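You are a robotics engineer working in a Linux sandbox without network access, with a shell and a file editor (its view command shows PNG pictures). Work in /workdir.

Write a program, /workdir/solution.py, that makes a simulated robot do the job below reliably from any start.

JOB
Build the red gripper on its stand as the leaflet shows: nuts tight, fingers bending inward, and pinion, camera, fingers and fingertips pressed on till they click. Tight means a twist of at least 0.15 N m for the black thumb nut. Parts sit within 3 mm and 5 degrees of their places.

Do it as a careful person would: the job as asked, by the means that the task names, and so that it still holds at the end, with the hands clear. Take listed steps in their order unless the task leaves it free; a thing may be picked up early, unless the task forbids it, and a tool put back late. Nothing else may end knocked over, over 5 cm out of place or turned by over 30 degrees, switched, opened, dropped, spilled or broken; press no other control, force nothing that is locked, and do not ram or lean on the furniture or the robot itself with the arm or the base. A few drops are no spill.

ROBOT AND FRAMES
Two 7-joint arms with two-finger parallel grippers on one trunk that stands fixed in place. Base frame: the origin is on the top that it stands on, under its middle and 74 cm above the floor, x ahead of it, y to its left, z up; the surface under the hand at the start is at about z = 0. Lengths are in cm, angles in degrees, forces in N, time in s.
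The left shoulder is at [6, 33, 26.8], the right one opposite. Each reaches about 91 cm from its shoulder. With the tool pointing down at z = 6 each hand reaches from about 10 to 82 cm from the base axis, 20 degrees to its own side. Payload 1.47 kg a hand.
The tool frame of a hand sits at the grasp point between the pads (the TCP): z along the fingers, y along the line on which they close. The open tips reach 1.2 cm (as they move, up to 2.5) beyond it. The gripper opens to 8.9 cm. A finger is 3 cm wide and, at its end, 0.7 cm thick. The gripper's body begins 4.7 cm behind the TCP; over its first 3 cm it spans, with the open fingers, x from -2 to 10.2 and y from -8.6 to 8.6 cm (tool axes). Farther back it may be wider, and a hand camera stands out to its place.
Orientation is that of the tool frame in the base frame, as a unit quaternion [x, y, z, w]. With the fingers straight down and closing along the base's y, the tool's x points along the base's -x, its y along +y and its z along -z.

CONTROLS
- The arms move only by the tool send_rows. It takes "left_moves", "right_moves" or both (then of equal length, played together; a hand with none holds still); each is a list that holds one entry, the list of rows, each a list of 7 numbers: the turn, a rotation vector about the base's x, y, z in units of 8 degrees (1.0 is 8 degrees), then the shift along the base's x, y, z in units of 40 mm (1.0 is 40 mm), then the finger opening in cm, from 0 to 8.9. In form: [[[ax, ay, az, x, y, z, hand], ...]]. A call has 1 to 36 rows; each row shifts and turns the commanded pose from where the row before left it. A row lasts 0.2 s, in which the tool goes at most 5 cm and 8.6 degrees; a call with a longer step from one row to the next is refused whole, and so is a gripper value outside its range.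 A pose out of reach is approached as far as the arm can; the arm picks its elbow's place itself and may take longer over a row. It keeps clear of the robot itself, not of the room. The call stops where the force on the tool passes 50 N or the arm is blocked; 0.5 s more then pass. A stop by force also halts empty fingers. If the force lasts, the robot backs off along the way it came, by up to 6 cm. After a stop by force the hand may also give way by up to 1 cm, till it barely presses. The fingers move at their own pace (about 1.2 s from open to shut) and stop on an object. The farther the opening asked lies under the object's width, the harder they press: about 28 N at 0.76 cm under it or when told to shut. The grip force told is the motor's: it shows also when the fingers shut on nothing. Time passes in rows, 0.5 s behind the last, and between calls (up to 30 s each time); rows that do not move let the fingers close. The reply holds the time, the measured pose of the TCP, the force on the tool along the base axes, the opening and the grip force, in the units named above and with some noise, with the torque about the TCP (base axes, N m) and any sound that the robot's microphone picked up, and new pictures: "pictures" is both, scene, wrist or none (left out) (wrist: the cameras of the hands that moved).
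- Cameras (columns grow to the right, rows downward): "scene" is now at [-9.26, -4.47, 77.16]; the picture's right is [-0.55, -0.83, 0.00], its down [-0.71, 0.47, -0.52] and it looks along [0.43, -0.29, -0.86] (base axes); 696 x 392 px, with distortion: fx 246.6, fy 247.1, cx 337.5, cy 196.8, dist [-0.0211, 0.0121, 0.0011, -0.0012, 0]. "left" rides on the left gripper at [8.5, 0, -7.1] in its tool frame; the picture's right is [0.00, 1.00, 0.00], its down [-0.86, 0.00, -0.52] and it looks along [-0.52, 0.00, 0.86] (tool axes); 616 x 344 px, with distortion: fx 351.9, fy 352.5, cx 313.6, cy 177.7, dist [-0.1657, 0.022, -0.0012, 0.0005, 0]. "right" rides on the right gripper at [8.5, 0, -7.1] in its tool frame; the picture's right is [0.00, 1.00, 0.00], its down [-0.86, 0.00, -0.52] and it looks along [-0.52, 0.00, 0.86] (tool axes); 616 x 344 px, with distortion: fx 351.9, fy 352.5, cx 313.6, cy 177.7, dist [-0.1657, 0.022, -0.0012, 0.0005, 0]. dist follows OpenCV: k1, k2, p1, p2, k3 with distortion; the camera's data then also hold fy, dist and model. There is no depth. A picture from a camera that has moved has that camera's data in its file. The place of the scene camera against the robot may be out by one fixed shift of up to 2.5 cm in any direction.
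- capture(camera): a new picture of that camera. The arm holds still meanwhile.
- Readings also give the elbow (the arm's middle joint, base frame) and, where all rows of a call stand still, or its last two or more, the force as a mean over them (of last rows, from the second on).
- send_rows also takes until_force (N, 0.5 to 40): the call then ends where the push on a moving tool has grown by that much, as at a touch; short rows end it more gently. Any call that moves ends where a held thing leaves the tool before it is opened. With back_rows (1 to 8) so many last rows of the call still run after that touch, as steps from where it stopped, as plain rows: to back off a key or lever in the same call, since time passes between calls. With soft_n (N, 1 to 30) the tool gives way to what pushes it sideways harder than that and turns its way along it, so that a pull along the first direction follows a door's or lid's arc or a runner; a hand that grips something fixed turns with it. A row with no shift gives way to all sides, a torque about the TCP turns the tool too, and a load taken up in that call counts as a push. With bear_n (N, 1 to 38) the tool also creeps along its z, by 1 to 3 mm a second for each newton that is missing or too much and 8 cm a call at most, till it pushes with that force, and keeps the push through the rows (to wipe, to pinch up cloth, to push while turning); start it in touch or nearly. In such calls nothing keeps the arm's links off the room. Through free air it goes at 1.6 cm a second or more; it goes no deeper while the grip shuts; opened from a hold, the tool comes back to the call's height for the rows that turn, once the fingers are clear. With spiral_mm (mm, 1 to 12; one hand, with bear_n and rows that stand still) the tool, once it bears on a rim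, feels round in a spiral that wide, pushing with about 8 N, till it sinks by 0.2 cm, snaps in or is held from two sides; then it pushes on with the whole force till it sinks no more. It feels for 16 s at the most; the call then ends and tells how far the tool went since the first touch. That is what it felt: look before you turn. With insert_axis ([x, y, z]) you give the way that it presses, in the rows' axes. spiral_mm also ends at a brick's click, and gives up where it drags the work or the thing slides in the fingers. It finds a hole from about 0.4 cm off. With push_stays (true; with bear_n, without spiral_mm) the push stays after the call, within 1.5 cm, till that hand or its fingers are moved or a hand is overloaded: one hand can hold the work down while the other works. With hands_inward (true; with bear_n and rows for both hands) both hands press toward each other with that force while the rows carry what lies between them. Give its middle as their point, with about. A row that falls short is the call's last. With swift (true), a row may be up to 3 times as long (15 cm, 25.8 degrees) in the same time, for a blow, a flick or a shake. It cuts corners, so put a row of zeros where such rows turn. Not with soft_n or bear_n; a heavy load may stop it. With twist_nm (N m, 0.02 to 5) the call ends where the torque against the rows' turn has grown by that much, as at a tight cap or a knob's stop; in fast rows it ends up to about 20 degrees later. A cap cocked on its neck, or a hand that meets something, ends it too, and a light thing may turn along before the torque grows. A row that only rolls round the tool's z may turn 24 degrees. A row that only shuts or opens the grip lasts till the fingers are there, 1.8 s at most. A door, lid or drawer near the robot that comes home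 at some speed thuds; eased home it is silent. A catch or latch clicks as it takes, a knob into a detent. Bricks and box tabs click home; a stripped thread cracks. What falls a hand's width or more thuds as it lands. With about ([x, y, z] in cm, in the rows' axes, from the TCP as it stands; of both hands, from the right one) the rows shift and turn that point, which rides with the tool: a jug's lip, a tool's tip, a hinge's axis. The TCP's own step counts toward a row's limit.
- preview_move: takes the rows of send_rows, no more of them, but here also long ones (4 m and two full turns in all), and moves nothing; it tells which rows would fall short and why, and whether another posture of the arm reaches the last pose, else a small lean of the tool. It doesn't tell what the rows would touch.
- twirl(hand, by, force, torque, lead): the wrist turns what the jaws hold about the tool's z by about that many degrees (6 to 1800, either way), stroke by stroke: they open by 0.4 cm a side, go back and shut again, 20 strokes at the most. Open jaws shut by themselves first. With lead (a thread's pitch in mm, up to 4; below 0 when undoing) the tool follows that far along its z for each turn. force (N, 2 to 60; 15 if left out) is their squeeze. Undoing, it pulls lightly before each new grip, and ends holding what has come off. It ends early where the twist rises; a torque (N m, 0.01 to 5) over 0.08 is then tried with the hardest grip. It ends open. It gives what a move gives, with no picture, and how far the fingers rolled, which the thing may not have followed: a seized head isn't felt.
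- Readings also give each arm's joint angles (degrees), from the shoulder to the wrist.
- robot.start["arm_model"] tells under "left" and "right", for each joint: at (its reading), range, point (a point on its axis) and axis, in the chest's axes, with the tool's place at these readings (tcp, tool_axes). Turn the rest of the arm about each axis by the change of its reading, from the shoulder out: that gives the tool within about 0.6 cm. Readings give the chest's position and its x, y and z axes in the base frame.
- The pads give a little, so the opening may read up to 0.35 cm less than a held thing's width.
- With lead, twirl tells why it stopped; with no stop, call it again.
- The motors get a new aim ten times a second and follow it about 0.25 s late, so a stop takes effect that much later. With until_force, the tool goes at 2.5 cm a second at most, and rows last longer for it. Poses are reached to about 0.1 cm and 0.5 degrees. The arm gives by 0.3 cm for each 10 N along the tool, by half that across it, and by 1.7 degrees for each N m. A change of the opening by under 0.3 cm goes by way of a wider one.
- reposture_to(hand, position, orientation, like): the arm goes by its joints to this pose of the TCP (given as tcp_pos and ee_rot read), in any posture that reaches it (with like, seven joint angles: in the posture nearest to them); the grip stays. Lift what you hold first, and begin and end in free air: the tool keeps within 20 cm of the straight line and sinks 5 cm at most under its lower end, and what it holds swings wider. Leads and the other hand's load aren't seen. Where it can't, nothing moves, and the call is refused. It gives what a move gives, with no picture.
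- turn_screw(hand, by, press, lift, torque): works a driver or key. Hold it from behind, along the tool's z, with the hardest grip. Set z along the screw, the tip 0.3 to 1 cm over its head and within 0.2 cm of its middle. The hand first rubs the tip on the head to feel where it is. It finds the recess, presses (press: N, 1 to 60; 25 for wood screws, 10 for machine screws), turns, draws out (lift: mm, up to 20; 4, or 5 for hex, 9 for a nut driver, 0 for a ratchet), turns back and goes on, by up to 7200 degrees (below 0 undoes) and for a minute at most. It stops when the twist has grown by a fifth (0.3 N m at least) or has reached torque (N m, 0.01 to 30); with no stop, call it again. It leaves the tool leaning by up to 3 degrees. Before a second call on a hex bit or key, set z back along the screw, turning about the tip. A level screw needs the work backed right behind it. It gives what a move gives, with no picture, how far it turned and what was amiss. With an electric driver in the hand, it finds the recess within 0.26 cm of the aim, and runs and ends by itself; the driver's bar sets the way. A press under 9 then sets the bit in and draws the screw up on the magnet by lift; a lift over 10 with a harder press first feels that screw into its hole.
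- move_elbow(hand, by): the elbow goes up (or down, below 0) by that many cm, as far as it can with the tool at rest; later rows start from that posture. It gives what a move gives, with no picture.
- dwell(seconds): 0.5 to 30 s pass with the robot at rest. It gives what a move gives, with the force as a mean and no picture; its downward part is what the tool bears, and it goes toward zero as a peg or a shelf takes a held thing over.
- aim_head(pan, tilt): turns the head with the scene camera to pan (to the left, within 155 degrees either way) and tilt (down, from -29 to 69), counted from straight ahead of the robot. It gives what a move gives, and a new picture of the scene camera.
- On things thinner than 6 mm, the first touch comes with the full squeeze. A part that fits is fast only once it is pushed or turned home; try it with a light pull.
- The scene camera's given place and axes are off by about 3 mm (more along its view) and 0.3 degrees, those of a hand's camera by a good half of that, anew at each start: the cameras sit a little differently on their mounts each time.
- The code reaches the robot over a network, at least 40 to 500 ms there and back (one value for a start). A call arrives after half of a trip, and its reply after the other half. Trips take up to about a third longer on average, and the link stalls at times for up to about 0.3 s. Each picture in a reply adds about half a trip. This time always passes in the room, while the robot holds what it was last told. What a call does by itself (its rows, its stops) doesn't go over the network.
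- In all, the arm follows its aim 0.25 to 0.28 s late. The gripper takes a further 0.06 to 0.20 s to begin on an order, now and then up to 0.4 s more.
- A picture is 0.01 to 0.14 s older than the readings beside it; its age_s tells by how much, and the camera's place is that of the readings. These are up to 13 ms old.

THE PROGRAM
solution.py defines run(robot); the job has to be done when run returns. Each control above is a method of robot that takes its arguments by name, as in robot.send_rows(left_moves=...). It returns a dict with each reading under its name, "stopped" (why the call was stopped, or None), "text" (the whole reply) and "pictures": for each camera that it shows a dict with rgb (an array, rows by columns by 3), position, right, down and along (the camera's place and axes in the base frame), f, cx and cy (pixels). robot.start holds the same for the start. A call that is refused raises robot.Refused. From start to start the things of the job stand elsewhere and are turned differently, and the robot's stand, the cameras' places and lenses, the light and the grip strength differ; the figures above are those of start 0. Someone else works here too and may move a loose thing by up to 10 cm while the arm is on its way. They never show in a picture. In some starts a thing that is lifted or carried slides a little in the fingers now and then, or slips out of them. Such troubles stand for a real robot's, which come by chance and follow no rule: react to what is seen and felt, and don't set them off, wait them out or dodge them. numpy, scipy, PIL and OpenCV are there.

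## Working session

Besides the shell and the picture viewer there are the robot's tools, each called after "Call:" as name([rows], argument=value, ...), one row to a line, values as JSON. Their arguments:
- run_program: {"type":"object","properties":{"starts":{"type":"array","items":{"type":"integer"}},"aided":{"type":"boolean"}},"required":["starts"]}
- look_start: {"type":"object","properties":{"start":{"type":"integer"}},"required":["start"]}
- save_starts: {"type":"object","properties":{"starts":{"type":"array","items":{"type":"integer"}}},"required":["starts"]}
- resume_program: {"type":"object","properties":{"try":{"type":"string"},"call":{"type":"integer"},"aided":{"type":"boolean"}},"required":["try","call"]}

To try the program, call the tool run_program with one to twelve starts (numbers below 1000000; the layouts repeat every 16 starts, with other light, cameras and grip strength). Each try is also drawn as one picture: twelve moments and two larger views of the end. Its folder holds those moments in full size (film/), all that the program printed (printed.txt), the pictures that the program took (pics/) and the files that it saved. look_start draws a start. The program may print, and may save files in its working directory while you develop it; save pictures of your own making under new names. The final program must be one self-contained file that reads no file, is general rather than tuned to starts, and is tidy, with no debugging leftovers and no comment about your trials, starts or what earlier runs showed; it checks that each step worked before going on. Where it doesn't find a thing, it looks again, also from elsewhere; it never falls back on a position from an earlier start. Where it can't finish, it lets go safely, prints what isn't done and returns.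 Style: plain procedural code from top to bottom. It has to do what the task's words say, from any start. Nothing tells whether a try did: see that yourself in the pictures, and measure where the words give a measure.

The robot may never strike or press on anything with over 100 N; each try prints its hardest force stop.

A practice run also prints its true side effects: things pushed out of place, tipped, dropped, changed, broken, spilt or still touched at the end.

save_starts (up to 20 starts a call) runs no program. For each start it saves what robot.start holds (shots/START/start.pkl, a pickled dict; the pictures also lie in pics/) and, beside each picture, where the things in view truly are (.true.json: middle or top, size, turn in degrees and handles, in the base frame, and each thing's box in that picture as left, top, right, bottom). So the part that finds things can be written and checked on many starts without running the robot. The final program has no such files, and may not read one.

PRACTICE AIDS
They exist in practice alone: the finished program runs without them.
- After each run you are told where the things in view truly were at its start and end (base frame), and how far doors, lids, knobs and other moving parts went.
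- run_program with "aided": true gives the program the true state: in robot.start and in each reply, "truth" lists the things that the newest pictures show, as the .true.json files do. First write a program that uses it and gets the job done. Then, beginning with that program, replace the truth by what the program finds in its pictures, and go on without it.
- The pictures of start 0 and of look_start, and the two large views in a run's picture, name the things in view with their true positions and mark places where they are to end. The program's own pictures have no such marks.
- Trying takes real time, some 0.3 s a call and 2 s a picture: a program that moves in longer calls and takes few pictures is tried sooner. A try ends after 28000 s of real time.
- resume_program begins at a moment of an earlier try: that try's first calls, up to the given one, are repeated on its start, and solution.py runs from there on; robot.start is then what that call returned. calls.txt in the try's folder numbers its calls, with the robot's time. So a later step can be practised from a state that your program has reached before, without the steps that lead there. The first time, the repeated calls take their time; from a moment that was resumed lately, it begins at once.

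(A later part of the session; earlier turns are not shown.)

```bash
cd /workdir && cat src/65_work.py
```

```text
# ---------------------------------------------------------------- measuring against the stand

def built_blockers(w, skip=None):
    return [(SHAPES[thing["kind"]]["planes"], thing["pose"]) for thing in w.things if thing.get("built") and thing is not skip]


def shift_built(w, drift):
    """Moves the stand's known place, and all that is on it, to where this arm's camera has it."""
    drift = nudge(drift[:3, 3], turn_between(np.eye(4), drift))
    for thing in [thing for thing in w.things if thing.get("built")]:
        thing["pose"] = drift @ thing["pose"]
        add_thing(w, thing)


def stack_top(w):
    return max(solid["high"][2] for thing in w.things if thing.get("built") for solid in thing["obstacles"])


def calibrate(w, hand):
    """Finds how the hand's camera really sits, from pictures of the stand with the wrist rolled."""
    grips = [dict(pose=w.stand["pose"] @ frame(0, 0, stack_top(w) + 7, yaw) @ DOWN, width=WIDE, cost=0) for yaw in range(0, 360, 30)]
    options, views = stances(w, hand, grips, rise=0, slack=0), []
    set_grip(w, hand, WIDE)
    for roll in (-100, 0, 100) if joints(w, hand)[6] < 0 else (100, 0, -100):
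        stance = min(options, key=lambda stance: abs(stance["angles"][6] - roll) + 10 * stance["cost"], default=None)
        if stance and travel(w, hand, stance["pose"], stance["angles"]):
            views.append(look(w, hand))
    place = lambda n, k: inverse(views[k]["told"] @ nudge(n[:3], n[3:6])) @ w.stand["pose"] @ frame(n[6], n[7], 0, n[8])
    numbers, support = fit([(view, STAND, built_blockers(w, w.stand)) for view in views], place, np.zeros(9),
                           [0.1] * 3 + [0.1] * 3 + [0.5, 0.5, 0.5], (12, 8, 5, 3, 2, 1.5, 1.5))
    log("calibrate", hand, len(views), numbers, support, w.stand["pose"][:3, 3])
    if len(views) > 1 and support > 0.4:
        w.correction[hand] = nudge(numbers[:3], numbers[3:6])
        w.calibrated.add(hand)
        shift_built(w, w.stand["pose"] @ frame(numbers[6], numbers[7], 0, numbers[8]) @ inverse(w.stand["pose"]))


def sight_stand(w, view):
    """Takes the stand's place from this view; False if the view doesn't bear it out."""
    blockers, pose = built_blockers(w, w.stand), w.stand["pose"]
    if w.held:
        blockers.append((SHAPES[w.held["kind"]]["planes"], view["tool"] @ w.held["in_hand"]))
    level = frame(*pose[:2, 3], 0, yaw_of(pose))
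    placed = lambda n: level @ nudge(n[:3], n[3:])
    numbers, support = fit([(view, STAND, blockers)], lambda n, k: inverse(view["pose"]) @ placed(n), np.zeros(6),
                           [0.2, 0.2, 0.02, 0.02, 0.02, 0.2], (6, 4, 2, 1.5, 1.5))
    log("  stand", placed(numbers)[:3, 3], numbers, support)
    if support > 0.35:
        shift_built(w, placed(numbers) @ inverse(pose))
    return support > 0.35


def sight_built(w, view, thing, spread, model=None):
    """Fits a part on the stand, with this much play along and about its own axes; returns the numbers and their support."""
    blockers, pose = built_blockers(w, thing), thing["pose"]
    if w.held:
        blockers.append((SHAPES[w.held["kind"]]["planes"], view["tool"] @ w.held["in_hand"]))
    scene, place = (view, model or SHAPES[thing["kind"]], blockers), lambda n, k: inverse(view["pose"]) @ pose @ frame(*n)
    guesses = [np.array([along, 0, 0, 0.0]) for along in ((0, -0.2, 0.2, -0.4, 0.4) if thing["kind"] in SLIDING else (0,))]
    numbers, support = max((fit([scene], place, guess, spread) for guess in guesses), key=lambda pair: pair[1] - 0.2 * abs(pair[0][0]))
    log("  built", thing["kind"], numbers, support)
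    return numbers, support


def sight_load(w, view, spread, guess=np.zeros(6)):
    """Fits the held part; spread tells how far it may have moved along and about the base's axes as the hand has them."""
    pose = view["tool"] @ w.held["in_hand"]
    pivot = frame(*carry(pose, w.held["point"]), np.degrees(np.arctan2(-view["tool"][0, 1], view["tool"][1, 1])))
    placed = lambda n: pivot @ nudge(n[:3], n[3:]) @ inverse(pivot) @ pose
    numbers, support = fit([(view, SHAPES[w.held["kind"]], built_blockers(w))], lambda n, k: inverse(view["pose"]) @ placed(n),
                           guess, spread, (9, 6, 4, 3, 2, 1.5, 1.5))
    return inverse(view["tool"]) @ placed(numbers), numbers, support


def fix_load(w, view):
    """Notes exactly where the part is between the fingers, if this view shows it."""
    in_hand, numbers, support = sight_load(w, view, [0.3, 0.1, 1e-4, 1e-4, 1e-4, 1e-4 if w.held["kind"] in ROUND else 2])
    log("  load", w.held["kind"], numbers, support)
    if support > 0.28:
        w.held.update(in_hand=in_hand, fixed=True)


def load_moved(w, view, step):
    """Whether the held part has slid or turned in the fingers; if so, notes how it lies in them now."""
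    if not w.held["fixed"]:
        fix_load(w, view)
    numbers, support = sight_load(w, view, [0.3, 1e-3, 1e-3, 1e-3, 1e-3, 1e-3])[1:]
    log("  load", w.held["kind"], numbers, support)
    slid = abs(numbers[0]) > 0.22 + 0.05 * step["slides"]
    if not slid and support > 0.32:
        return False
    pitches = np.arange(-48, 49, 4 if w.held["width"] > 4.5 else 12)
    fits = [sight_load(w, view, [0.3, 1e-3, 0.15, 1e-3, 5, 1e-3], np.array([along, 0, up, 0, pitch, 0]))
            for along, up, pitch in product((0, -0.5, 0.5), (0, -0.5), pitches)]
    in_hand, numbers, best = max(fits, key=lambda found: found[2] - 0.001 * abs(found[1][4]) - 0.05 * norm(found[1][:3]))
    log("SLID", slid, numbers, best)
    if not slid and best < max(0.35, support + 0.15 + 0.05 * step["slides"]):
        return False
    w.held.update(in_hand=in_hand, slid=w.held["slid"] + 1)
    step["slides"] += 1
    return True


# ---------------------------------------------------------------- picking up and setting down

def holding(w):
    """Whether a part is still between the fingers; where one has slipped out, notes the place."""
    if w.held and opening_of(w, w.held["hand"]) < w.held["opening"] - 0.4:
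        log("LOST", w.held["kind"], tool(w, w.held["hand"])[:3, 3])
        kind, start, end = w.held["kind"], w.held["origin"], tool(w, w.held["hand"])[:3, 3]
        w.hints += [(kind, place * [1, 1, 0]) for place in np.linspace(end, start, 1 + int(norm((end - start)[:2]) / 9 + 0.5))[::-1]]
        w.dropped.add(kind)
        w.held, w.looked, w.missing = None, [], True
    return w.held is not None


def open_for(w, stance):
    opening = min(WIDE, stance["width"] + stance["slack"] + 2 * np.clip(stance["room"] - 0.25, 0, 0.6))
    if not -0.4 < w.grip[stance["hand"]] - opening < 0.1:
        set_grip(w, stance["hand"], opening)


def hover(w, stance):
    hand = stance["hand"]
    use_arm(w, hand)
    if hand not in w.calibrated:
        calibrate(w, hand)
    if not step_clear(w, hand, stance["width"] + 2):
        step_out(w, hand)
    open_for(w, stance)
    return travel(w, hand, stance["top"], stance["top_angles"])


def descend(w, stance, beyond=0.0, force=5):
    """Down along the stance's way in, till it is there or touches something; returns how far short it has stopped."""
    hand, top = stance["hand"], stance["top"]
    if norm(w.aim[hand][:3, 3] - top[:3, 3]) > 0.7 or norm(turn_between(w.aim[hand], top)) > 4:
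        glide(w, hand, top)
    distances = [*np.linspace(stance["rise"], 0.9, int(min(stance["rise"] * 2, 26)))[1:], 0.5, 0.25, 0.08, 0]
    distances += list(np.arange(-0.1, -beyond, -0.1))
    play(w, hand, [backed(stance["pose"], distance, stance["slant"]) for distance in distances], until_force=force)
    log("  down", bool(w.read["stopped"]), tool(w, hand)[:3, 3] - stance["pose"][:3, 3])
    return norm((tool(w, hand) - stance["pose"])[:3, 3])


def withdraw(w, stance):
    """Back along the stance's way in, from where the hand is."""
    hand = stance["hand"]
    left = max(1.0, norm(stance["top"][:3, 3] - w.aim[hand][:3, 3]))
    play(w, hand, [backed(w.aim[hand], share * left, stance["slant"]) for share in eased(left, 1.6)])


def grasp(w, thing, stance):
    """From above the part: goes down, grips it and lifts it. False if it isn't in the hand then."""
    hand, width, kind = stance["hand"], stance["width"], thing["kind"]
    open_for(w, stance)
    if descend(w, stance) < 0.45:
        opening = w.grip[hand]
        set_grip(w, hand, max(0, width - 1.5))
        log("  grip", opening_of(w, hand), w.read[hand + "_grasp_force"], w.read[hand + "_wrist_force"])
        if -0.45 < opening_of(w, hand) - width < 0.3:
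            view = look(w, hand)
            moved, point = view["tool"] @ inverse(stance["pose"]), carry(thing["pose"], stance["point"])
            gripped = frame(*carry(moved, point)[:2], 0, yaw_of(moved)) @ frame(*-point[:2]) @ thing["pose"]
            w.held = dict(kind=kind, hand=hand, width=width, opening=opening_of(w, hand), point=stance["point"], origin=point,
                          in_hand=inverse(view["tool"]) @ gripped, fixed=False, slid=0)
            fix_load(w, view)
            forget(w, thing)
        else:
            set_grip(w, hand, opening)
    if not w.held:
        w.shunned.append((hand, stance["top_angles"]))
    withdraw(w, stance)
    return holding(w)


def let_go(w, stance):
    hand = stance["hand"]
    set_grip(w, hand, w.held["opening"] + np.clip(0.45 + 2 * (stance["room"] - 0.1), 0.55, 1.1))
    w.held = None
    withdraw(w, stance)


def free_spots(w, hand):
    """Places on the bench with much room around them that are handy for this arm."""
    cells = GRID[::4, ::4].reshape(-1, 3)
    room = cv2.distanceTransform(np.uint8(w.ground < 0), cv2.DIST_L2, 5)[::4, ::4].ravel() / 2 + 2
    for height in (0.5, 9):
        room = np.minimum(room, gaps(np.c_[cells + [0, 0, height], np.zeros(len(cells))][:, None], surroundings(w), 11.0))
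    far = {side: norm(cells[:, :2] - SHOULDERS[side]) for side in OTHER}
    score = (room - 0.05 * norm(cells - w.stand["pose"][:3, 3]) - 0.3 * np.maximum(0, np.abs(far[hand] - 42) - 14)
             - 0.05 * np.maximum(0, far[OTHER[hand]] - 60) - 99 * ~on_bench(w, cells, 8))
    for _ in range(6):
        spot = cells[score.argmax()]
        if room[score.argmax()] > 0.5 * np.ptp(SHAPES[w.held["kind"]]["corners"], axis=0).max() + 1.5:
            yield spot, score.max()
        score[norm(cells - spot) < 8] = -999


def set_down(w, step):
    """Puts the held part on the bench, as upright as may be, where it is easy to take again."""
    hand, kind, in_hand = w.held["hand"], w.held["kind"], w.held["in_hand"]
    way = setting(kind, in_hand, w.held["width"]) or setting(kind, in_hand, w.held["width"], 1.5)
    if way is None:
        return False
    rest, grip = way
    places = [(frame(*spot[:2], 0, yaw) @ frame(*-middle_of(kind, rest)[:2]), score)
              for spot, score in free_spots(w, hand) for yaw in range(0, 360, 30)]
    options = stances(w, hand, [dict(pose=place @ grip, width=w.held["width"], cost=-score / 2, part=place @ rest)
                                for place, score in places], slant=True)[:16:2]
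    for stance in options:
        again = plan_pick(w, step, dict(kind=kind, pose=stance["part"]))
        stance["total"] = stance["cost"] + (again["total"] if again else 99)
        if again and (again["direct"] or again["tilt"] < tilt_of(rest) - 30):
            stance["total"] -= 20
            break
    for stance in sorted(options, key=lambda stance: stance.get("total", 99))[:4]:
        log("set down", kind, stance["part"][:3, 3], tilt_of(rest), stance["angles"], stance["cost"], stance.get("total"))
        if holding(w) and travel(w, hand, stance["top"], stance["top_angles"]) and holding(w):
            if load_moved(w, look(w, hand), step):
                return set_down(w, step)
            if descend(w, stance, 0.45) < 1.2 and holding(w):
                let_go(w, stance)
                step["moves"] += 1
                add_thing(w, dict(kind=kind, pose=stance["part"], score=1.3, scores={kind: 1.3}, merit=0.9, sharpness=0))
                return True
            withdraw(w, stance)
    return False


def doubt(thing):
    thing.update(score=thing["score"] - 0.3, merit=thing["merit"] - 0.5)


def pick_up(w, step, thing, stance):
    """Looks at the part from above it and takes it in about this stance; returns the exact one, or None if that failed."""
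    hand, kind = stance["hand"], thing["kind"]
    log("fetch", kind, hand, thing["pose"][:2, 3], tilt_of(thing["pose"]), thing["score"], stance["key"], stance["angles"], stance["direct"], stance["total"], stance["room"])
    if not hover(w, stance):
        return None
    seen = [part for part in notice(w, look(w, hand)) if part["kind"] == kind and apart(part, thing) < 1.5]
    log("  seen", [(t["pose"][:2, 3], t["agreement"], t["support"], t["marks"]) for t in seen])
    if not seen:
        doubt(thing)
        w.refuted.append(thing)
        w.shunned.append((hand, stance["top_angles"]))
        return None
    exact = plan_pick(w, step, seen[0], stance)
    if exact and exact["total"] < stance["total"] + 4 and np.abs(exact["top_angles"] - joints(w, hand)).max() < 35:
        return exact if grasp(w, seen[0], exact) else None
    return None


def push_out(w, thing, stance):
    hand = stance["hand"]
    log("push", thing["kind"], hand, thing["pose"][:2, 3], stance["shove"], stance["pose"][:3, 2], stance["angles"], stance["room"])
    if hover(w, stance):
        set_grip(w, hand, 0)
        if descend(w, stance) < 0.45:
            glide(w, hand, nudge(stance["shove"]) @ stance["pose"], 0.4, until_force=5)
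            log("  pushed", tool(w, hand)[:3, 3] - stance["pose"][:3, 3], w.read["stopped"])
            thing["pose"] = nudge(0.93 * (tool(w, hand) - stance["pose"])[:3, 3] * [1, 1, 0]) @ thing["pose"]
            add_thing(w, thing).update(merit=0.9, sharpness=0)
        w.shunned.append((hand, stance["top_angles"]))
        withdraw(w, stance)


def make_room(w, step, thing):
    """For a part that can't be gripped where it lies: pushes it out, or puts a neighbour aside. False if neither would help."""
    things, distance = w.things, lambda other: norm(other["pose"][:2, 3] - thing["pose"][:2, 3])
    near = sorted([other for other in things if other["kind"] in PINCHES and not other.get("built") and 0 < distance(other) < 14], key=distance)
    for count in range(len(near) + 1):
        w.things = [other for other in things if all(other is not gone for gone in near[:count])]
        stance = count and plan_pick(w, step, thing) or plan_push(w, thing)
        w.things = things
        if stance and not count:
            push_out(w, thing, stance)
            return True
        if stance:
            errand = dict(kind=near[count - 1]["kind"], costs={tier: {} for tier in range(len(TIERS))}, moves=0, slides=0)
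            stance = plan_pick(w, errand, near[count - 1])
            if stance and pick_up(w, errand, near[count - 1], stance):
                set_down(w, errand)
            return stance is not None
    return False


def fetch(w, step):
    """Finds a part for this step and takes it in a grip with which it can be put in."""
    kind, tried = step["kind"], np.zeros((0, 2))
    for _ in range(30):
        if w.missing or not candidates(w, kind):
            w.missing = False
            look_for(w, kind)
        if w.held or step["moves"] > 12 or not candidates(w, kind):
            return False
        thing = candidates(w, kind)[0]
        stance, tried = plan_pick(w, step, thing), np.vstack([tried, thing["pose"][:2, 3]])
        stubborn = (norm(tried - tried[-1]) < 1.5).sum() % 4 == 0
        if (stubborn or not stance) and thing["sharpness"] > 11 and thing["score"] > 0.95 and make_room(w, step, thing):
            continue
        if not stance:
            log("no pick", kind, thing["pose"][:2, 3])
            doubt(thing)
            continue
        stance = pick_up(w, step, thing, stance)
        if stance and (stance["direct"] or not set_down(w, step)) and holding(w):
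            return True
    return False


# ---------------------------------------------------------------- putting in

def seat_for(w, step, pose):
    """The tool's pose when the held part is in its place, with the part turned as little as may be from this pose."""
    goal = goal_of(step)
    period = 1e-6 if step["kind"] in ROUND else 180 if step["kind"] in TWO_WAY else 360
    turn = yaw_of(pose) - yaw_of(goal)
    return goal @ frame(yaw=turn - wrap(turn, period)) @ inverse(w.held["in_hand"])


def bring(w, step):
    """Carries the held part to above its place; returns the stance, or None."""
    hand, kind = w.held["hand"], step["kind"]
    yaws = range(0, 360, 15 if kind in ROUND else 180 if kind in TWO_WAY else 360)
    grips = [dict(pose=goal_of(step) @ frame(z=0.15, yaw=yaw) @ inverse(w.held["in_hand"]), width=w.held["width"]) for yaw in yaws]
    for grip in grips:
        eye = (grip["pose"] @ MOUNT)[:2, 3]
        grip["cost"] = -(w.stand["pose"][:2, 3] - grip["pose"][:2, 3]) @ (grip["pose"][:2, 3] - eye) / 150
    rise = stack_top(w) + 2.5 - goal_of(step)[2, 3]
    for stance in (stances(w, hand, grips, rise=rise, slack=0.7) or stances(w, hand, grips, rise=rise, slack=0.3))[:4]:
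        log("bring", stance["top"][:3, 3], stance["angles"], stance["cost"], stance["room"])
        if travel(w, hand, stance["top"], stance["top_angles"]):
            return stance
        if not holding(w):
            return None
    for costs in step["costs"].values() if not w.held["slid"] else ():
        costs.update({key: cost + 8 for key, cost in costs.items() if key[0] == hand})
    return None


def sight_seat(w, step, bases=()):
    """The tool's pose with the held part in its place, from one picture of both; None if the part has slid or slipped out."""
    if not holding(w):
        return None
    view = look(w, w.held["hand"])
    sight_stand(w, view)
    for base in bases:
        spread = [0.12, 0.08, 1e-4, 1e-4 if base["kind"] in ("servo", "pinion") else 0.3]
        numbers, support = sight_built(w, view, base, spread, GUIDES.get(base["kind"]))
        if support > 0.35:
            base["pose"] = base["pose"] @ frame(*numbers)
    return None if load_moved(w, view, step) else seat_for(w, step, view["tool"] @ w.held["in_hand"])


def line_up(w, step):
    """Sets the held part just over its place; returns the tool's pose for that place, or None."""
    seat = sight_seat(w, step, [base for base in (step["base"], step.get("beside")) if base and base is not w.stand])
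    if seat is None:
        return None
    hand, goal = w.held["hand"], raised(seat, step["depth"] + 0.5)
    if not jump(w, hand, goal, postures(w, hand, goal, seed=joints(w, hand))[0][0]):
        glide(w, hand, goal, 1.0, until_force=5)
    return sight_seat(w, step)


def sink(w, step, seat, height, force):
    """From this height over the seat straight down, slowly at the rim and the bottom, till the push has grown by force.

    Returns how high over the seat the part has stopped."""
    hand, heights = w.held["hand"], [height, height]
    while heights[-1] > -0.3 - force / 25 and len(heights) < 36:
        at_rim = heights[-1] > step["depth"] - 0.25
        heights.append(heights[-1] - (0.05 if at_rim and force < 3 else 0.1 if at_rim or heights[-1] < 0.9 else 0.4))
    play(w, hand, [raised(seat, height) for height in heights], until_force=force)
    log("  sink", force, tool(w, hand)[:3, 3] - seat[:3, 3], w.read[hand + "_wrist_force"], w.read[hand + "_torque"], bool(w.read["stopped"]), w.heard)
    return tool(w, hand)[2, 3] - seat[2, 3]


def push_on(w, step, left, force):
    """Goes on down from where the part is, this high over its seat, with more force."""
    return sink(w, step, raised(tool(w, w.held["hand"]), -left), left, force)


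def lower_in(w, step, seat):
    """Lowers the held part into its place, feeling for the way in; returns how high over the seat it has stopped."""
    hand, depth, kind = w.held["hand"], step["depth"], step["kind"]
    if kind == "slider":
        for aside in (0, -0.04, 0.04, 0, -0.08, 0.08, -0.12, 0.12):
            left = sink(w, step, nudge(aside * goal_of(step)[:3, 1]) @ seat, depth + 0.25, 2)
            if left < depth - 0.2 or not holding(w):
                return push_on(w, step, left, 6) if left > 0.2 and holding(w) else left
    left = sink(w, step, seat, depth + 0.4, 4)
    if left > step["slack"] and holding(w) and "snap" not in w.heard:
        reply = play(w, hand, [w.aim[hand]] * 2, bear_n=10, spiral_mm=3, insert_axis=[0, 0, -1])
        left = tool(w, hand)[2, 3] - seat[2, 3]
        log("  spiral", tool(w, hand)[:3, 3] - seat[:3, 3], w.heard, extra(reply)[0])
    if kind in CLICKING and left <= step["slack"] and holding(w) and "snap" not in w.heard:
        left = push_on(w, step, left, 12)
    return left


def insert(w, step):
    """Lines the held part up and lowers it into its place. False if it has slid or slipped out, or won't go in."""
    for _ in range(2):
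        seat = line_up(w, step)
        if seat is None:
            return False
        hand, w.heard = w.held["hand"], ""
        left = lower_in(w, step, seat)
        if left <= step["slack"] or "snap" in w.heard or not holding(w):
            return holding(w)
        if load_moved(w, look(w, hand), step):
            pose = tool(w, hand) @ w.held["in_hand"]
            return tilt_of(pose) < 4 and norm((pose - goal_of(step))[:3, 3]) < step["slack"]
        glide(w, hand, raised(w.aim[hand], step["depth"] + 2.5 - left), 1.0)
    return False


def on_axis(in_hand):
    """Whether a roll of the wrist would turn the held part about its own axis."""
    return norm(in_hand[:2, 3]) < 0.18 and norm(in_hand[:2, 2]) < 0.05


def screw_on(w, hand):
    """Turns the nut till it is tight; False if the twist never rose that far."""
    for _ in range(8):
        reply = order(w, "twirl", hand=hand, by=1800, force=15, torque=NUT_TORQUE, lead=0.8)
        log("  twirl", tool(w, hand)[:3, 3], extra(reply))
        w.aim[hand], w.grip[hand], reason = tool(w, hand), opening_of(w, hand), reply["stopped"] or ""
        if "torque asked" in reason or any(float(twist) > 0.85 * NUT_TORQUE for twist in re.findall(r"([\d.]+) N m", reason)):
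            return True
    return False


def astray(w, step, pose):
    """The shift along the rails by which a part at this pose lies off its place."""
    rails = w.stand["pose"][:3, 0]
    return rails * (rails @ (pose - place_of(step))[:3, 3])


def slide_home(w, step):
    """Slides the held part, with the slider that it is fixed to, along the rails to its place."""
    hand = w.held["hand"]
    off = lambda: astray(w, step, tool(w, hand) @ w.held["in_hand"])
    for _ in range(4):
        log("  astray", off(), w.read[hand + "_wrist_force"])
        if norm(off()) < 0.08:
            break
        glide(w, hand, nudge(-off()) @ w.aim[hand], 0.1, until_force=10)
    shift, base = off() - astray(w, step, goal_of(step)), step["base"]
    while base["kind"] in SLIDING:
        base["pose"] = nudge(shift) @ base["pose"]
        base = add_thing(w, base)["base"]


def press_home(w, step, hand):
    """Presses on the top of a mounted part with the shut fingers."""
    corners = SHAPES[step["kind"]]["corners"]
    top = carry(step["pose"], corners[corners[:, 2] > corners[:, 2].max() - 0.01].mean(0))
    grips = [dict(pose=frame(*top, yaw) @ DOWN @ nudge(turn=(0, lean, 0)) @ frame(1.4 * np.sign(lean), 0, -tip_reach(0)),
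                  width=0, cost=abs(lean) / 5) for yaw in range(0, 360, 30) for lean in (0, 15, -15)]
    for stance in stances(w, hand, grips, step, rise=4, slack=0)[:3]:
        set_grip(w, hand, 0)
        if travel(w, hand, stance["top"], stance["top_angles"]):
            descend(w, stance, 0.85, 20)
            log("  pressed", w.heard)
            withdraw(w, stance)
            return


def seated(w, step, hand):
    """Whether a picture shows the part in its place; notes exactly where it is."""
    view = look(w, hand)
    step.update(pose=goal_of(step), built=True)
    add_thing(w, step)
    sight_stand(w, view)
    numbers, support = sight_built(w, view, step, [0.1, 0.1, 1e-4, 1e-4 if step["kind"] in ROUND else 1])
    if support > 0.4:
        step["pose"] = step["pose"] @ frame(*numbers)
    return support > (0.5 if step["kind"] in ("deck", "slider", "cover") else 0.25)


def take_again(w, step, stance, held):
    """Takes hold of a part on the stand again, in the grip that brought it; False if the hand can't get there."""
    hand = stance["hand"]
    shift = nudge((step["pose"] - stance["pose"] @ held["in_hand"])[:3, 3] * [1, 1, 0])
    stance.update(pose=shift @ stance["pose"], top=shift @ stance["top"])
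    open_for(w, stance)
    if not travel(w, hand, stance["top"], stance["top_angles"]):
        return False
    if descend(w, stance) > 0.6:
        withdraw(w, stance)
        return False
    set_grip(w, hand, max(0, held["width"] - 1.5))
    lies = inverse(tool(w, hand)) @ step["pose"]
    w.held = dict(held, in_hand=nudge((lies - held["in_hand"])[:3, 3] * [1, 0, 1]) @ held["in_hand"])
    return True


def fasten(w, step, stance):
    """Tightens or presses home the part that the hand has put in, lets go and looks at it; False if it had to come off."""
    hand, kind, held = stance["hand"], step["kind"], w.held
    tight = kind == "nut" and screw_on(w, hand)
    if kind in SLIDING[1:] and "snap" in w.heard:
        slide_home(w, step)
    let_go(w, stance)
    in_place = seated(w, step, hand)
    if kind in CLICKING and "snap" not in w.heard:
        press_home(w, step, hand)
        in_place = seated(w, step, hand)
    for _ in range(3):
        if kind == "fingertip" and in_place and norm(astray(w, step, step["pose"])) > 0.17 and take_again(w, step, stance, held):
            log("  again")
            slide_home(w, step)
            let_go(w, stance)
            in_place = seated(w, step, hand)
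    step["fast"] = tight if kind == "nut" else "snap" in w.heard if kind in CLICKING else in_place
    log("  fastened", step["fast"], in_place)
    if step["fast"] or in_place or step["removals"] > 1 or not take_again(w, step, stance, held):
        return True
    step.update(built=False, removals=step["removals"] + 1)
    forget(w, step)
    return False


def mount(w, step):
    """Does one step of the leaflet, over again where the part slides, slips out or won't go in."""
    for _ in range(14):
        if not holding(w) and not fetch(w, step):
            return False
        slid, stance = w.held["slid"], bring(w, step)
        if stance and insert(w, step) and fasten(w, step, stance):
            return True
        if stance and norm((tool(w, stance["hand"]) - stance["top"])[:2, 3]) < 2:
            withdraw(w, dict(stance, top=raised(stance["top"], 2)))
        if holding(w) and slid < w.held["slid"] < 3 and (step["kind"] != "nut" or on_axis(w.held["in_hand"])):
            continue
        if holding(w) and not set_down(w, step) and holding(w):
            return False
    return False
```

```bash
cd /workdir && cat src/62_search.py src/61_astray.py src/90_run.py
```

```text
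# ---------------------------------------------------------------- looking again

def candidates(w, kind):
    """The loose parts of this kind: first one that lies on the stand, then the surest and nearest."""
    distance = lambda thing: apart(thing, w.stand)
    return sorted([thing for thing in loose_things(w) if thing["kind"] == kind and thing["score"] > 0.8],
                  key=lambda thing: 0.004 * distance(thing) - thing["score"] - (middle_of(kind, thing["pose"])[2] > 3))


def peer(w, spot, eyes):
    """A picture of this spot from above and from another side than those of the eyes, or None."""
    solids, poses = [solid for thing in built_things(w) for solid in thing["obstacles"]], []
    column = np.array([[*spot[:2], z] for z in np.arange(max(1.0, spot[2]), 17, 0.5)])
    buried = np.flatnonzero(depth_in([solid["planes"] for solid in solids], column) < 0.4)
    target, walls = column[[buried.max(initial=-1) + 1]], [solid["planes"] for solid in w.fixed + solids]
    for distance, slope, yaw in product((23, 30), (0, 18, 36, 50), range(0, 360, 30)):
        eye = frame(*target[0], yaw) @ DOWN @ nudge(turn=(0, 31 - slope, 0)) @ nudge(-MOUNT[:3, 3]) @ MOUNT @ frame(z=-distance)
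        if not hidden(walls, target, eye[:3, 3], 0.3)[0]:
            repeats = sum(norm(eye[:3, 3] - other) < 12 for other in eyes)
            poses.append(dict(pose=eye @ inverse(MOUNT), width=WIDE, cost=distance / 4 + abs(slope - 12) / 12 + 6 * repeats))
    options = [stance for hand in OTHER for stance in stances(w, hand, poses, rise=0, slack=0) if stance["room"] > 1.8]
    for stance in sorted(options, key=lambda stance: stance["cost"] + effort(w, stance))[:3]:
        use_arm(w, stance["hand"])
        if w.grip[stance["hand"]] < WIDE and step_clear(w, stance["hand"], WIDE):
            set_grip(w, stance["hand"], WIDE)
        if travel(w, stance["hand"], stance["pose"], stance["angles"]):
            return look(w, stance["hand"])
    return None


def step_clear(w, hand, opening):
    """Whether the fingers can open this far where the hand is now."""
    return room_for_hand(w, hand, tool(w, hand), hand_balls(opening), surroundings(w))[0] > 0.3


def suspects(w, kind):
    """The places where a missing part of this kind may be, each with a rank: the lower, the likelier."""
    hints = [place for lost, place in w.hints[::-1] if lost == kind]
    spots = [(0.2 * age - 0.5, place) for age, place in enumerate(hints)]
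    spots += [(rank + 0.7, place + frame(yaw=yaw)[:3, 0] * 9) for rank, place in spots for yaw in range(0, 360, 90)]
    spots += [(0.9 - thing["scores"].get(kind, 0) + 0.4 * (thing["sharpness"] > 14), thing["pose"][:3, 3])
              for thing in loose_things(w) if thing["scores"].get(kind, 0) > 0.5 and not among(thing, candidates(w, kind))]
    size = np.ptp(SHAPES[kind]["corners"], axis=0).max()
    spots += [(0.3 + abs(np.log(norm((lump["high"] - lump["low"])[:2]) / (1.4 * size + 2))) / 2,
               (lump["high"] + lump["low"]) / [2, 2, np.inf]) for lump in w.clutter]
    cells = bench_cells(w)
    unseen = morph(w.ground == 0, cv2.MORPH_OPEN, 3)[tuple(np.int32((cells[:, :2] - GRID[0, 0, :2]) * 2).T)]
    spots += [(0.5, cell) for cell in cells[unseen]]
    remote = lambda place: min([norm((place - hint)[:2]) / 25 for hint in hints] or [norm(place[:2] - w.stand["pose"][:2, 3]) / 70])
    return [(rank + remote(place), place) for rank, place in spots if on_bench(w, place)]


def look_for(w, kind):
    """Looks for one more part of this kind, first in the likeliest places and then all over the bench."""
    known, views, guess = len(candidates(w, kind)), [], None
    w.tipped.add(kind)
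    for _ in range(18):
        ranks = suspects(w, kind) + [(-1.7, guess)] * (guess is not None)
        ranks = [(rank + 0.8 * sum(norm((place - other)[:2]) < 4 for other in w.looked), place) for rank, place in ranks]
        if not ranks:
            break
        place = min(ranks, key=lambda pair: pair[0])[1]
        view = peer(w, place, [view["pose"][:3, 3] for view in views])
        w.looked.append(place)
        log("  peer", kind, place, view is not None)
        if view:
            views.append(view)
            notice(w, view)
            if kind in w.dropped and len(views) > 1 and len(candidates(w, kind)) <= known:
                guess = find_astray(w, kind, views[-6:])
            if len(candidates(w, kind)) > known:
                return True
    for view in sweep(w, 20, bench_cells(w), (0, 90, -90, 160), 4):
        notice(w, view)
        if len(candidates(w, kind)) > known:
            return True
    return False
# ---------------------------------------------------------------- finding a dropped part, however it lies

def surfaces(w):
    """The known solids, the lowest first, each with the colours that it may show."""
    solids = []
    for thing in w.things:
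        for solid in SHAPES[thing["kind"]]["solids"]:
            housing = thing is w.stand and solid[1, 0, 2] == HOUSING_TOP
            plate = thing is w.stand and solid[0, 0, 2] == 0
            tints = ("black",) if housing else ("steel",) if plate else TINTS.get(thing["kind"], ("grey",))
            solids.append((carry(thing["pose"], np.linspace(solid, np.roll(solid, 1, 1), 4, endpoint=False)).reshape(-1, 3), tints))
    return sorted(solids, key=lambda pair: pair[0][:, 2].max())


def foreign_map(w, view, kind):
    """For each pixel: 1 where it has this part's colour and nothing known explains that, -1 on the bare bench, else 0."""
    light, blue, green = np.moveaxis(shades(view["rgb"], 0.8) - w.bench_shade[view["hand"]], -1, 0)
    tints, (height, width) = tints_of(light, blue, green), light.shape
    ground = on_level(view, np.dstack(np.meshgrid(np.arange(2, width + 2, 4), np.arange(2, height + 2, 4))), 0)
    spread = lambda mask: mask.reshape(-1, (width + 3) // 4).repeat(4, 0).repeat(4, 1)[:height, :width]
    bare = (np.abs(blue) < 0.11) & (np.abs(green) < 0.1) & (np.abs(light + 0.1) < 0.4)
    known = bare | (np.abs(blue) < 0.07) & (np.abs(green) < 0.1) & (np.abs(light + 0.5) < 0.5)
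    known |= tints["yellow"] & spread(np.abs(carry(inverse(w.bench), ground)[:, 1] - w.stripe) < 1.2)
    for points, names in surfaces(w):
        local = carry(inverse(view["pose"]), points)
        if (local[:, 2] > 0.5 * norm(local)).all():
            cover = paint(np.zeros(light.shape, np.uint8), 0, 1, [pixels(view, local)]) > 0
            known = known & grown(~cover, 3) | grown(cover, 3) & np.any([tints[name] for name in names], axis=0)
            bare &= ~cover
    foreign = morph(np.any([tints[name] for name in TINTS[kind]], axis=0) & ~known, cv2.MORPH_OPEN, 3)
    slope = norm(np.dstack(np.gradient(view["tone"], axis=(0, 1))))
    votes = (np.float32(foreign) - bare + 1.5 * grown(foreign, 2) * slope ** 2 / (slope ** 2 + 0.15)) * spread(open_bench(w, view, ground))
    return np.pad(cv2.GaussianBlur(votes, (0, 0), 1.5)[1:-1, 1:-1], 1)


def rough_poses(w, kind, views, places):
    """Poses near these places at which the part covers most of what is foreign in the views, the best first."""
    maps, dice = [foreign_map(w, view, kind) for view in views], np.random.default_rng(0)
    votes = lambda points: sum(sample(image, project(view, points)) for view, image in zip(views, maps)) - 9 * (points[..., 2] < -0.15)
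    spots = dice.choice(places, (400, 500)) * [1, 1, 0] + dice.uniform([-16, -16, 0], [16, 16, stack_top(w) + 3], (400, 500, 3))
    seeds = spots.reshape(-1, 3)[np.argsort(-votes(spots).ravel() * dice.uniform(0.7, 1, 200000))[:150 + 5 * len(SHAPES[kind]["points"]) // 10]]
    middle = middle_of(kind, np.eye(4))
    points = dice.choice(SHAPES[kind]["points"], 70) - middle
    merit = lambda turns, shifts: votes(points @ turns.transpose(0, 2, 1) + shifts[:, None]).mean(1)
    turns = Rotation.from_quat(dice.normal(size=(12000, 4))).as_matrix()
    shifts = dice.choice(seeds, 12000) - 0.7 * np.einsum("nij,nj->ni", turns, dice.choice(points, 12000))
    merits = merit(turns, shifts)
    for size in np.geomspace(1, 0.1, 150):
        best = np.argsort(-merits)[:int(300 + 1200 * size ** 3)]
        turns, shifts, merits = turns[best], shifts[best], merits[best]
        new_turns = Rotation.from_rotvec(dice.normal(size=shifts.shape) * 0.2 * size).as_matrix() @ turns
        new_shifts = shifts + dice.normal(size=shifts.shape) * size * (0.2 + 0.06 * norm(points).max())
        new_merits = merit(new_turns, new_shifts)
        better = new_merits > merits
        turns[better], shifts[better], merits[better] = new_turns[better], new_shifts[better], new_merits[better]
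    kept = []
    for k in np.argsort(-merits):
        pose = nudge(shifts[k] - turns[k] @ middle)
        pose[:3, :3] = turns[k]
        if merits[k] > max(0.4, 0.6 * merits.max()) and len(kept) < 30 and not any(alike(kind, pose, other) for other, _ in kept):
            kept.append((pose, merits[k]))
    return kept


def alike(kind, first, second):
    """Whether these two poses of the part look about the same."""
    offsets = inverse(first) @ second @ np.array(symmetries(kind))
    turned = np.trace(offsets[:, :3, :3], axis1=1, axis2=2).max() < 1 + 2 * np.cos(np.radians(25))
    return not turned and norm(middle_of(kind, first) - middle_of(kind, second)) < 1


def fit_freely(w, views, kind, pose):
    """Fits all six freedoms of a part to the views; each may be a little out against the first."""
    middle, backs = nudge(middle_of(kind, pose)), [inverse(view["pose"]) for view in views]
    placed = lambda n: middle @ nudge(n[:3], n[3:6]) @ inverse(middle) @ pose
    blockers = [(SHAPES[thing["kind"]]["planes"], thing["pose"]) for thing in w.things if norm(thing["pose"][:2, 3] - pose[:2, 3]) < 18]
    numbers, support = fit([(view, SHAPES[kind], blockers) for view in views],
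                           lambda n, k: nudge((*n[6 + 2 * k:8 + 2 * k], 0)) @ backs[k] @ placed(n), np.zeros(6 + 2 * len(views)),
                           [0.5] * 3 + [15] * 3 + [0.03] * 2 * len(views), (10, 7, 5, 4, 3, 2, 1.5))
    return placed(numbers), support


def find_astray(w, kind, views):
    """Adds the dropped part to the loose things if the views bear out a pose for it; returns the likeliest place, if any."""
    views = [dict(view, pose=inverse(stand_drift(w, view)) @ view["pose"]) for view in views]
    rough = rough_poses(w, kind, views, [place for lost, place in w.hints if lost == kind])
    fits = [fit_freely(w, views, kind, pose) + (merit,) for pose, merit in rough]
    if not fits:
        return None
    pose, support, merit = max(fits, key=lambda found: found[1] + 0.3 * found[2] / rough[0][1])
    corners = carry(pose, SHAPES[kind]["corners"])
    witnesses = sum(clear_sight(w, view, corners).mean() > 0.6 for view in views)
    log("  astray?", kind, middle_of(kind, pose), pose[:3, 2], support, merit, rough[0][1], witnesses, len(rough))
    if support > 0.5 and witnesses > 2 and corners[:, 2].min() > -0.3:
        enter(w, dict(kind=kind, pose=pose, score=0.5 + support, scores={kind: 0.5 + support}, sharpness=12), [])
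    return middle_of(kind, pose)


# ---------------------------------------------------------------- the job

def new_world(robot):
    w = SimpleNamespace(robot=robot, read=dict(robot.start), arm_model=robot.start["arm_model"],
                        chest=np.array(robot.start["chest position"]), fixed=[obstacle(solid) for solid in trunk_solids()],
                        things=[], clutter=[], ground=np.zeros(GRID.shape[:2], np.int8), stripe=np.inf, stand=None,
                        held=None, busy=None, rest={}, calibrated=set(), correction={hand: np.eye(4) for hand in OTHER},
                        grip={hand: WIDE for hand in OTHER}, offsets={hand: [np.zeros(3)] for hand in OTHER}, heard="",
                        hints=[], looked=[], refuted=[], shunned=[], tipped=set(), dropped=set(), missing=False)
    w.aim = {hand: tool(w, hand) for hand in OTHER}
    return w


def look_over_bench(w):
    find_bench(w)
    cells = bench_cells(w)
    w.clutter = [obstacle(box(-300, 300, w.bounds[1, 1] - 38, 400, 0, 27), w.bench)]
    views = list(sweep(w, 33, cells[carry(inverse(w.bench), cells)[:, 1] < w.bounds[1, 1] - 12]))
    learn_bench(w, views)
    find_leaflets(w, views)
    pose = find_stand(w, views)
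    if pose is None:
        return False
    w.stand = add_thing(w, dict(kind="stand", pose=pose, built=True))
    for view in views:
        notice(w, view)
    return True


def build(w, steps):
    """Takes the leaflet's steps in their order, as far as they work."""
    for number, step in enumerate(steps):
        if not step.get("built"):
            checkpoint(w, steps, number)
            w.looked, w.shunned = [], []
            try:
                done = mount(w, step)
            except w.robot.Refused as refusal:
                print("The robot refused a move:", refusal)
                done = False
            if not done:
                return


def stand_back(w, steps):
    """Puts down what a hand may still hold and takes the arm away from the work."""
    if holding(w) and not set_down(w, next(step for step in steps if not step.get("built"))) and holding(w):
        hand = w.held["hand"]
        glide(w, hand, raised(w.aim[hand], -w.aim[hand][2, 3]), until_force=5)
        set_grip(w, hand, w.held["opening"] + 1)
        glide(w, hand, raised(w.aim[hand], 10))
        w.held = None
    if w.busy:
        park(w, w.busy)


def report(steps):
    missing = [step["kind"] for step in steps if not step.get("built")]
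    loose = [step["kind"] for step in steps if step.get("built") and not step.get("fast")]
    if missing:
        print("Not done: these parts are not on the stand:", ", ".join(missing))
    if loose:
        print("Not done: these parts may not be tight, clicked in or fully down:", ", ".join(loose))
    if not missing and not loose:
        print("The gripper is built.")


def run(robot):
    w = new_world(robot)
    if not look_over_bench(w):
        print("Not done: the gripper's stand wasn't found, so nothing was built.")
        return
    steps = leaflet_steps(w.stand)
    build(w, steps)
    stand_back(w, steps)
    report(steps)
```

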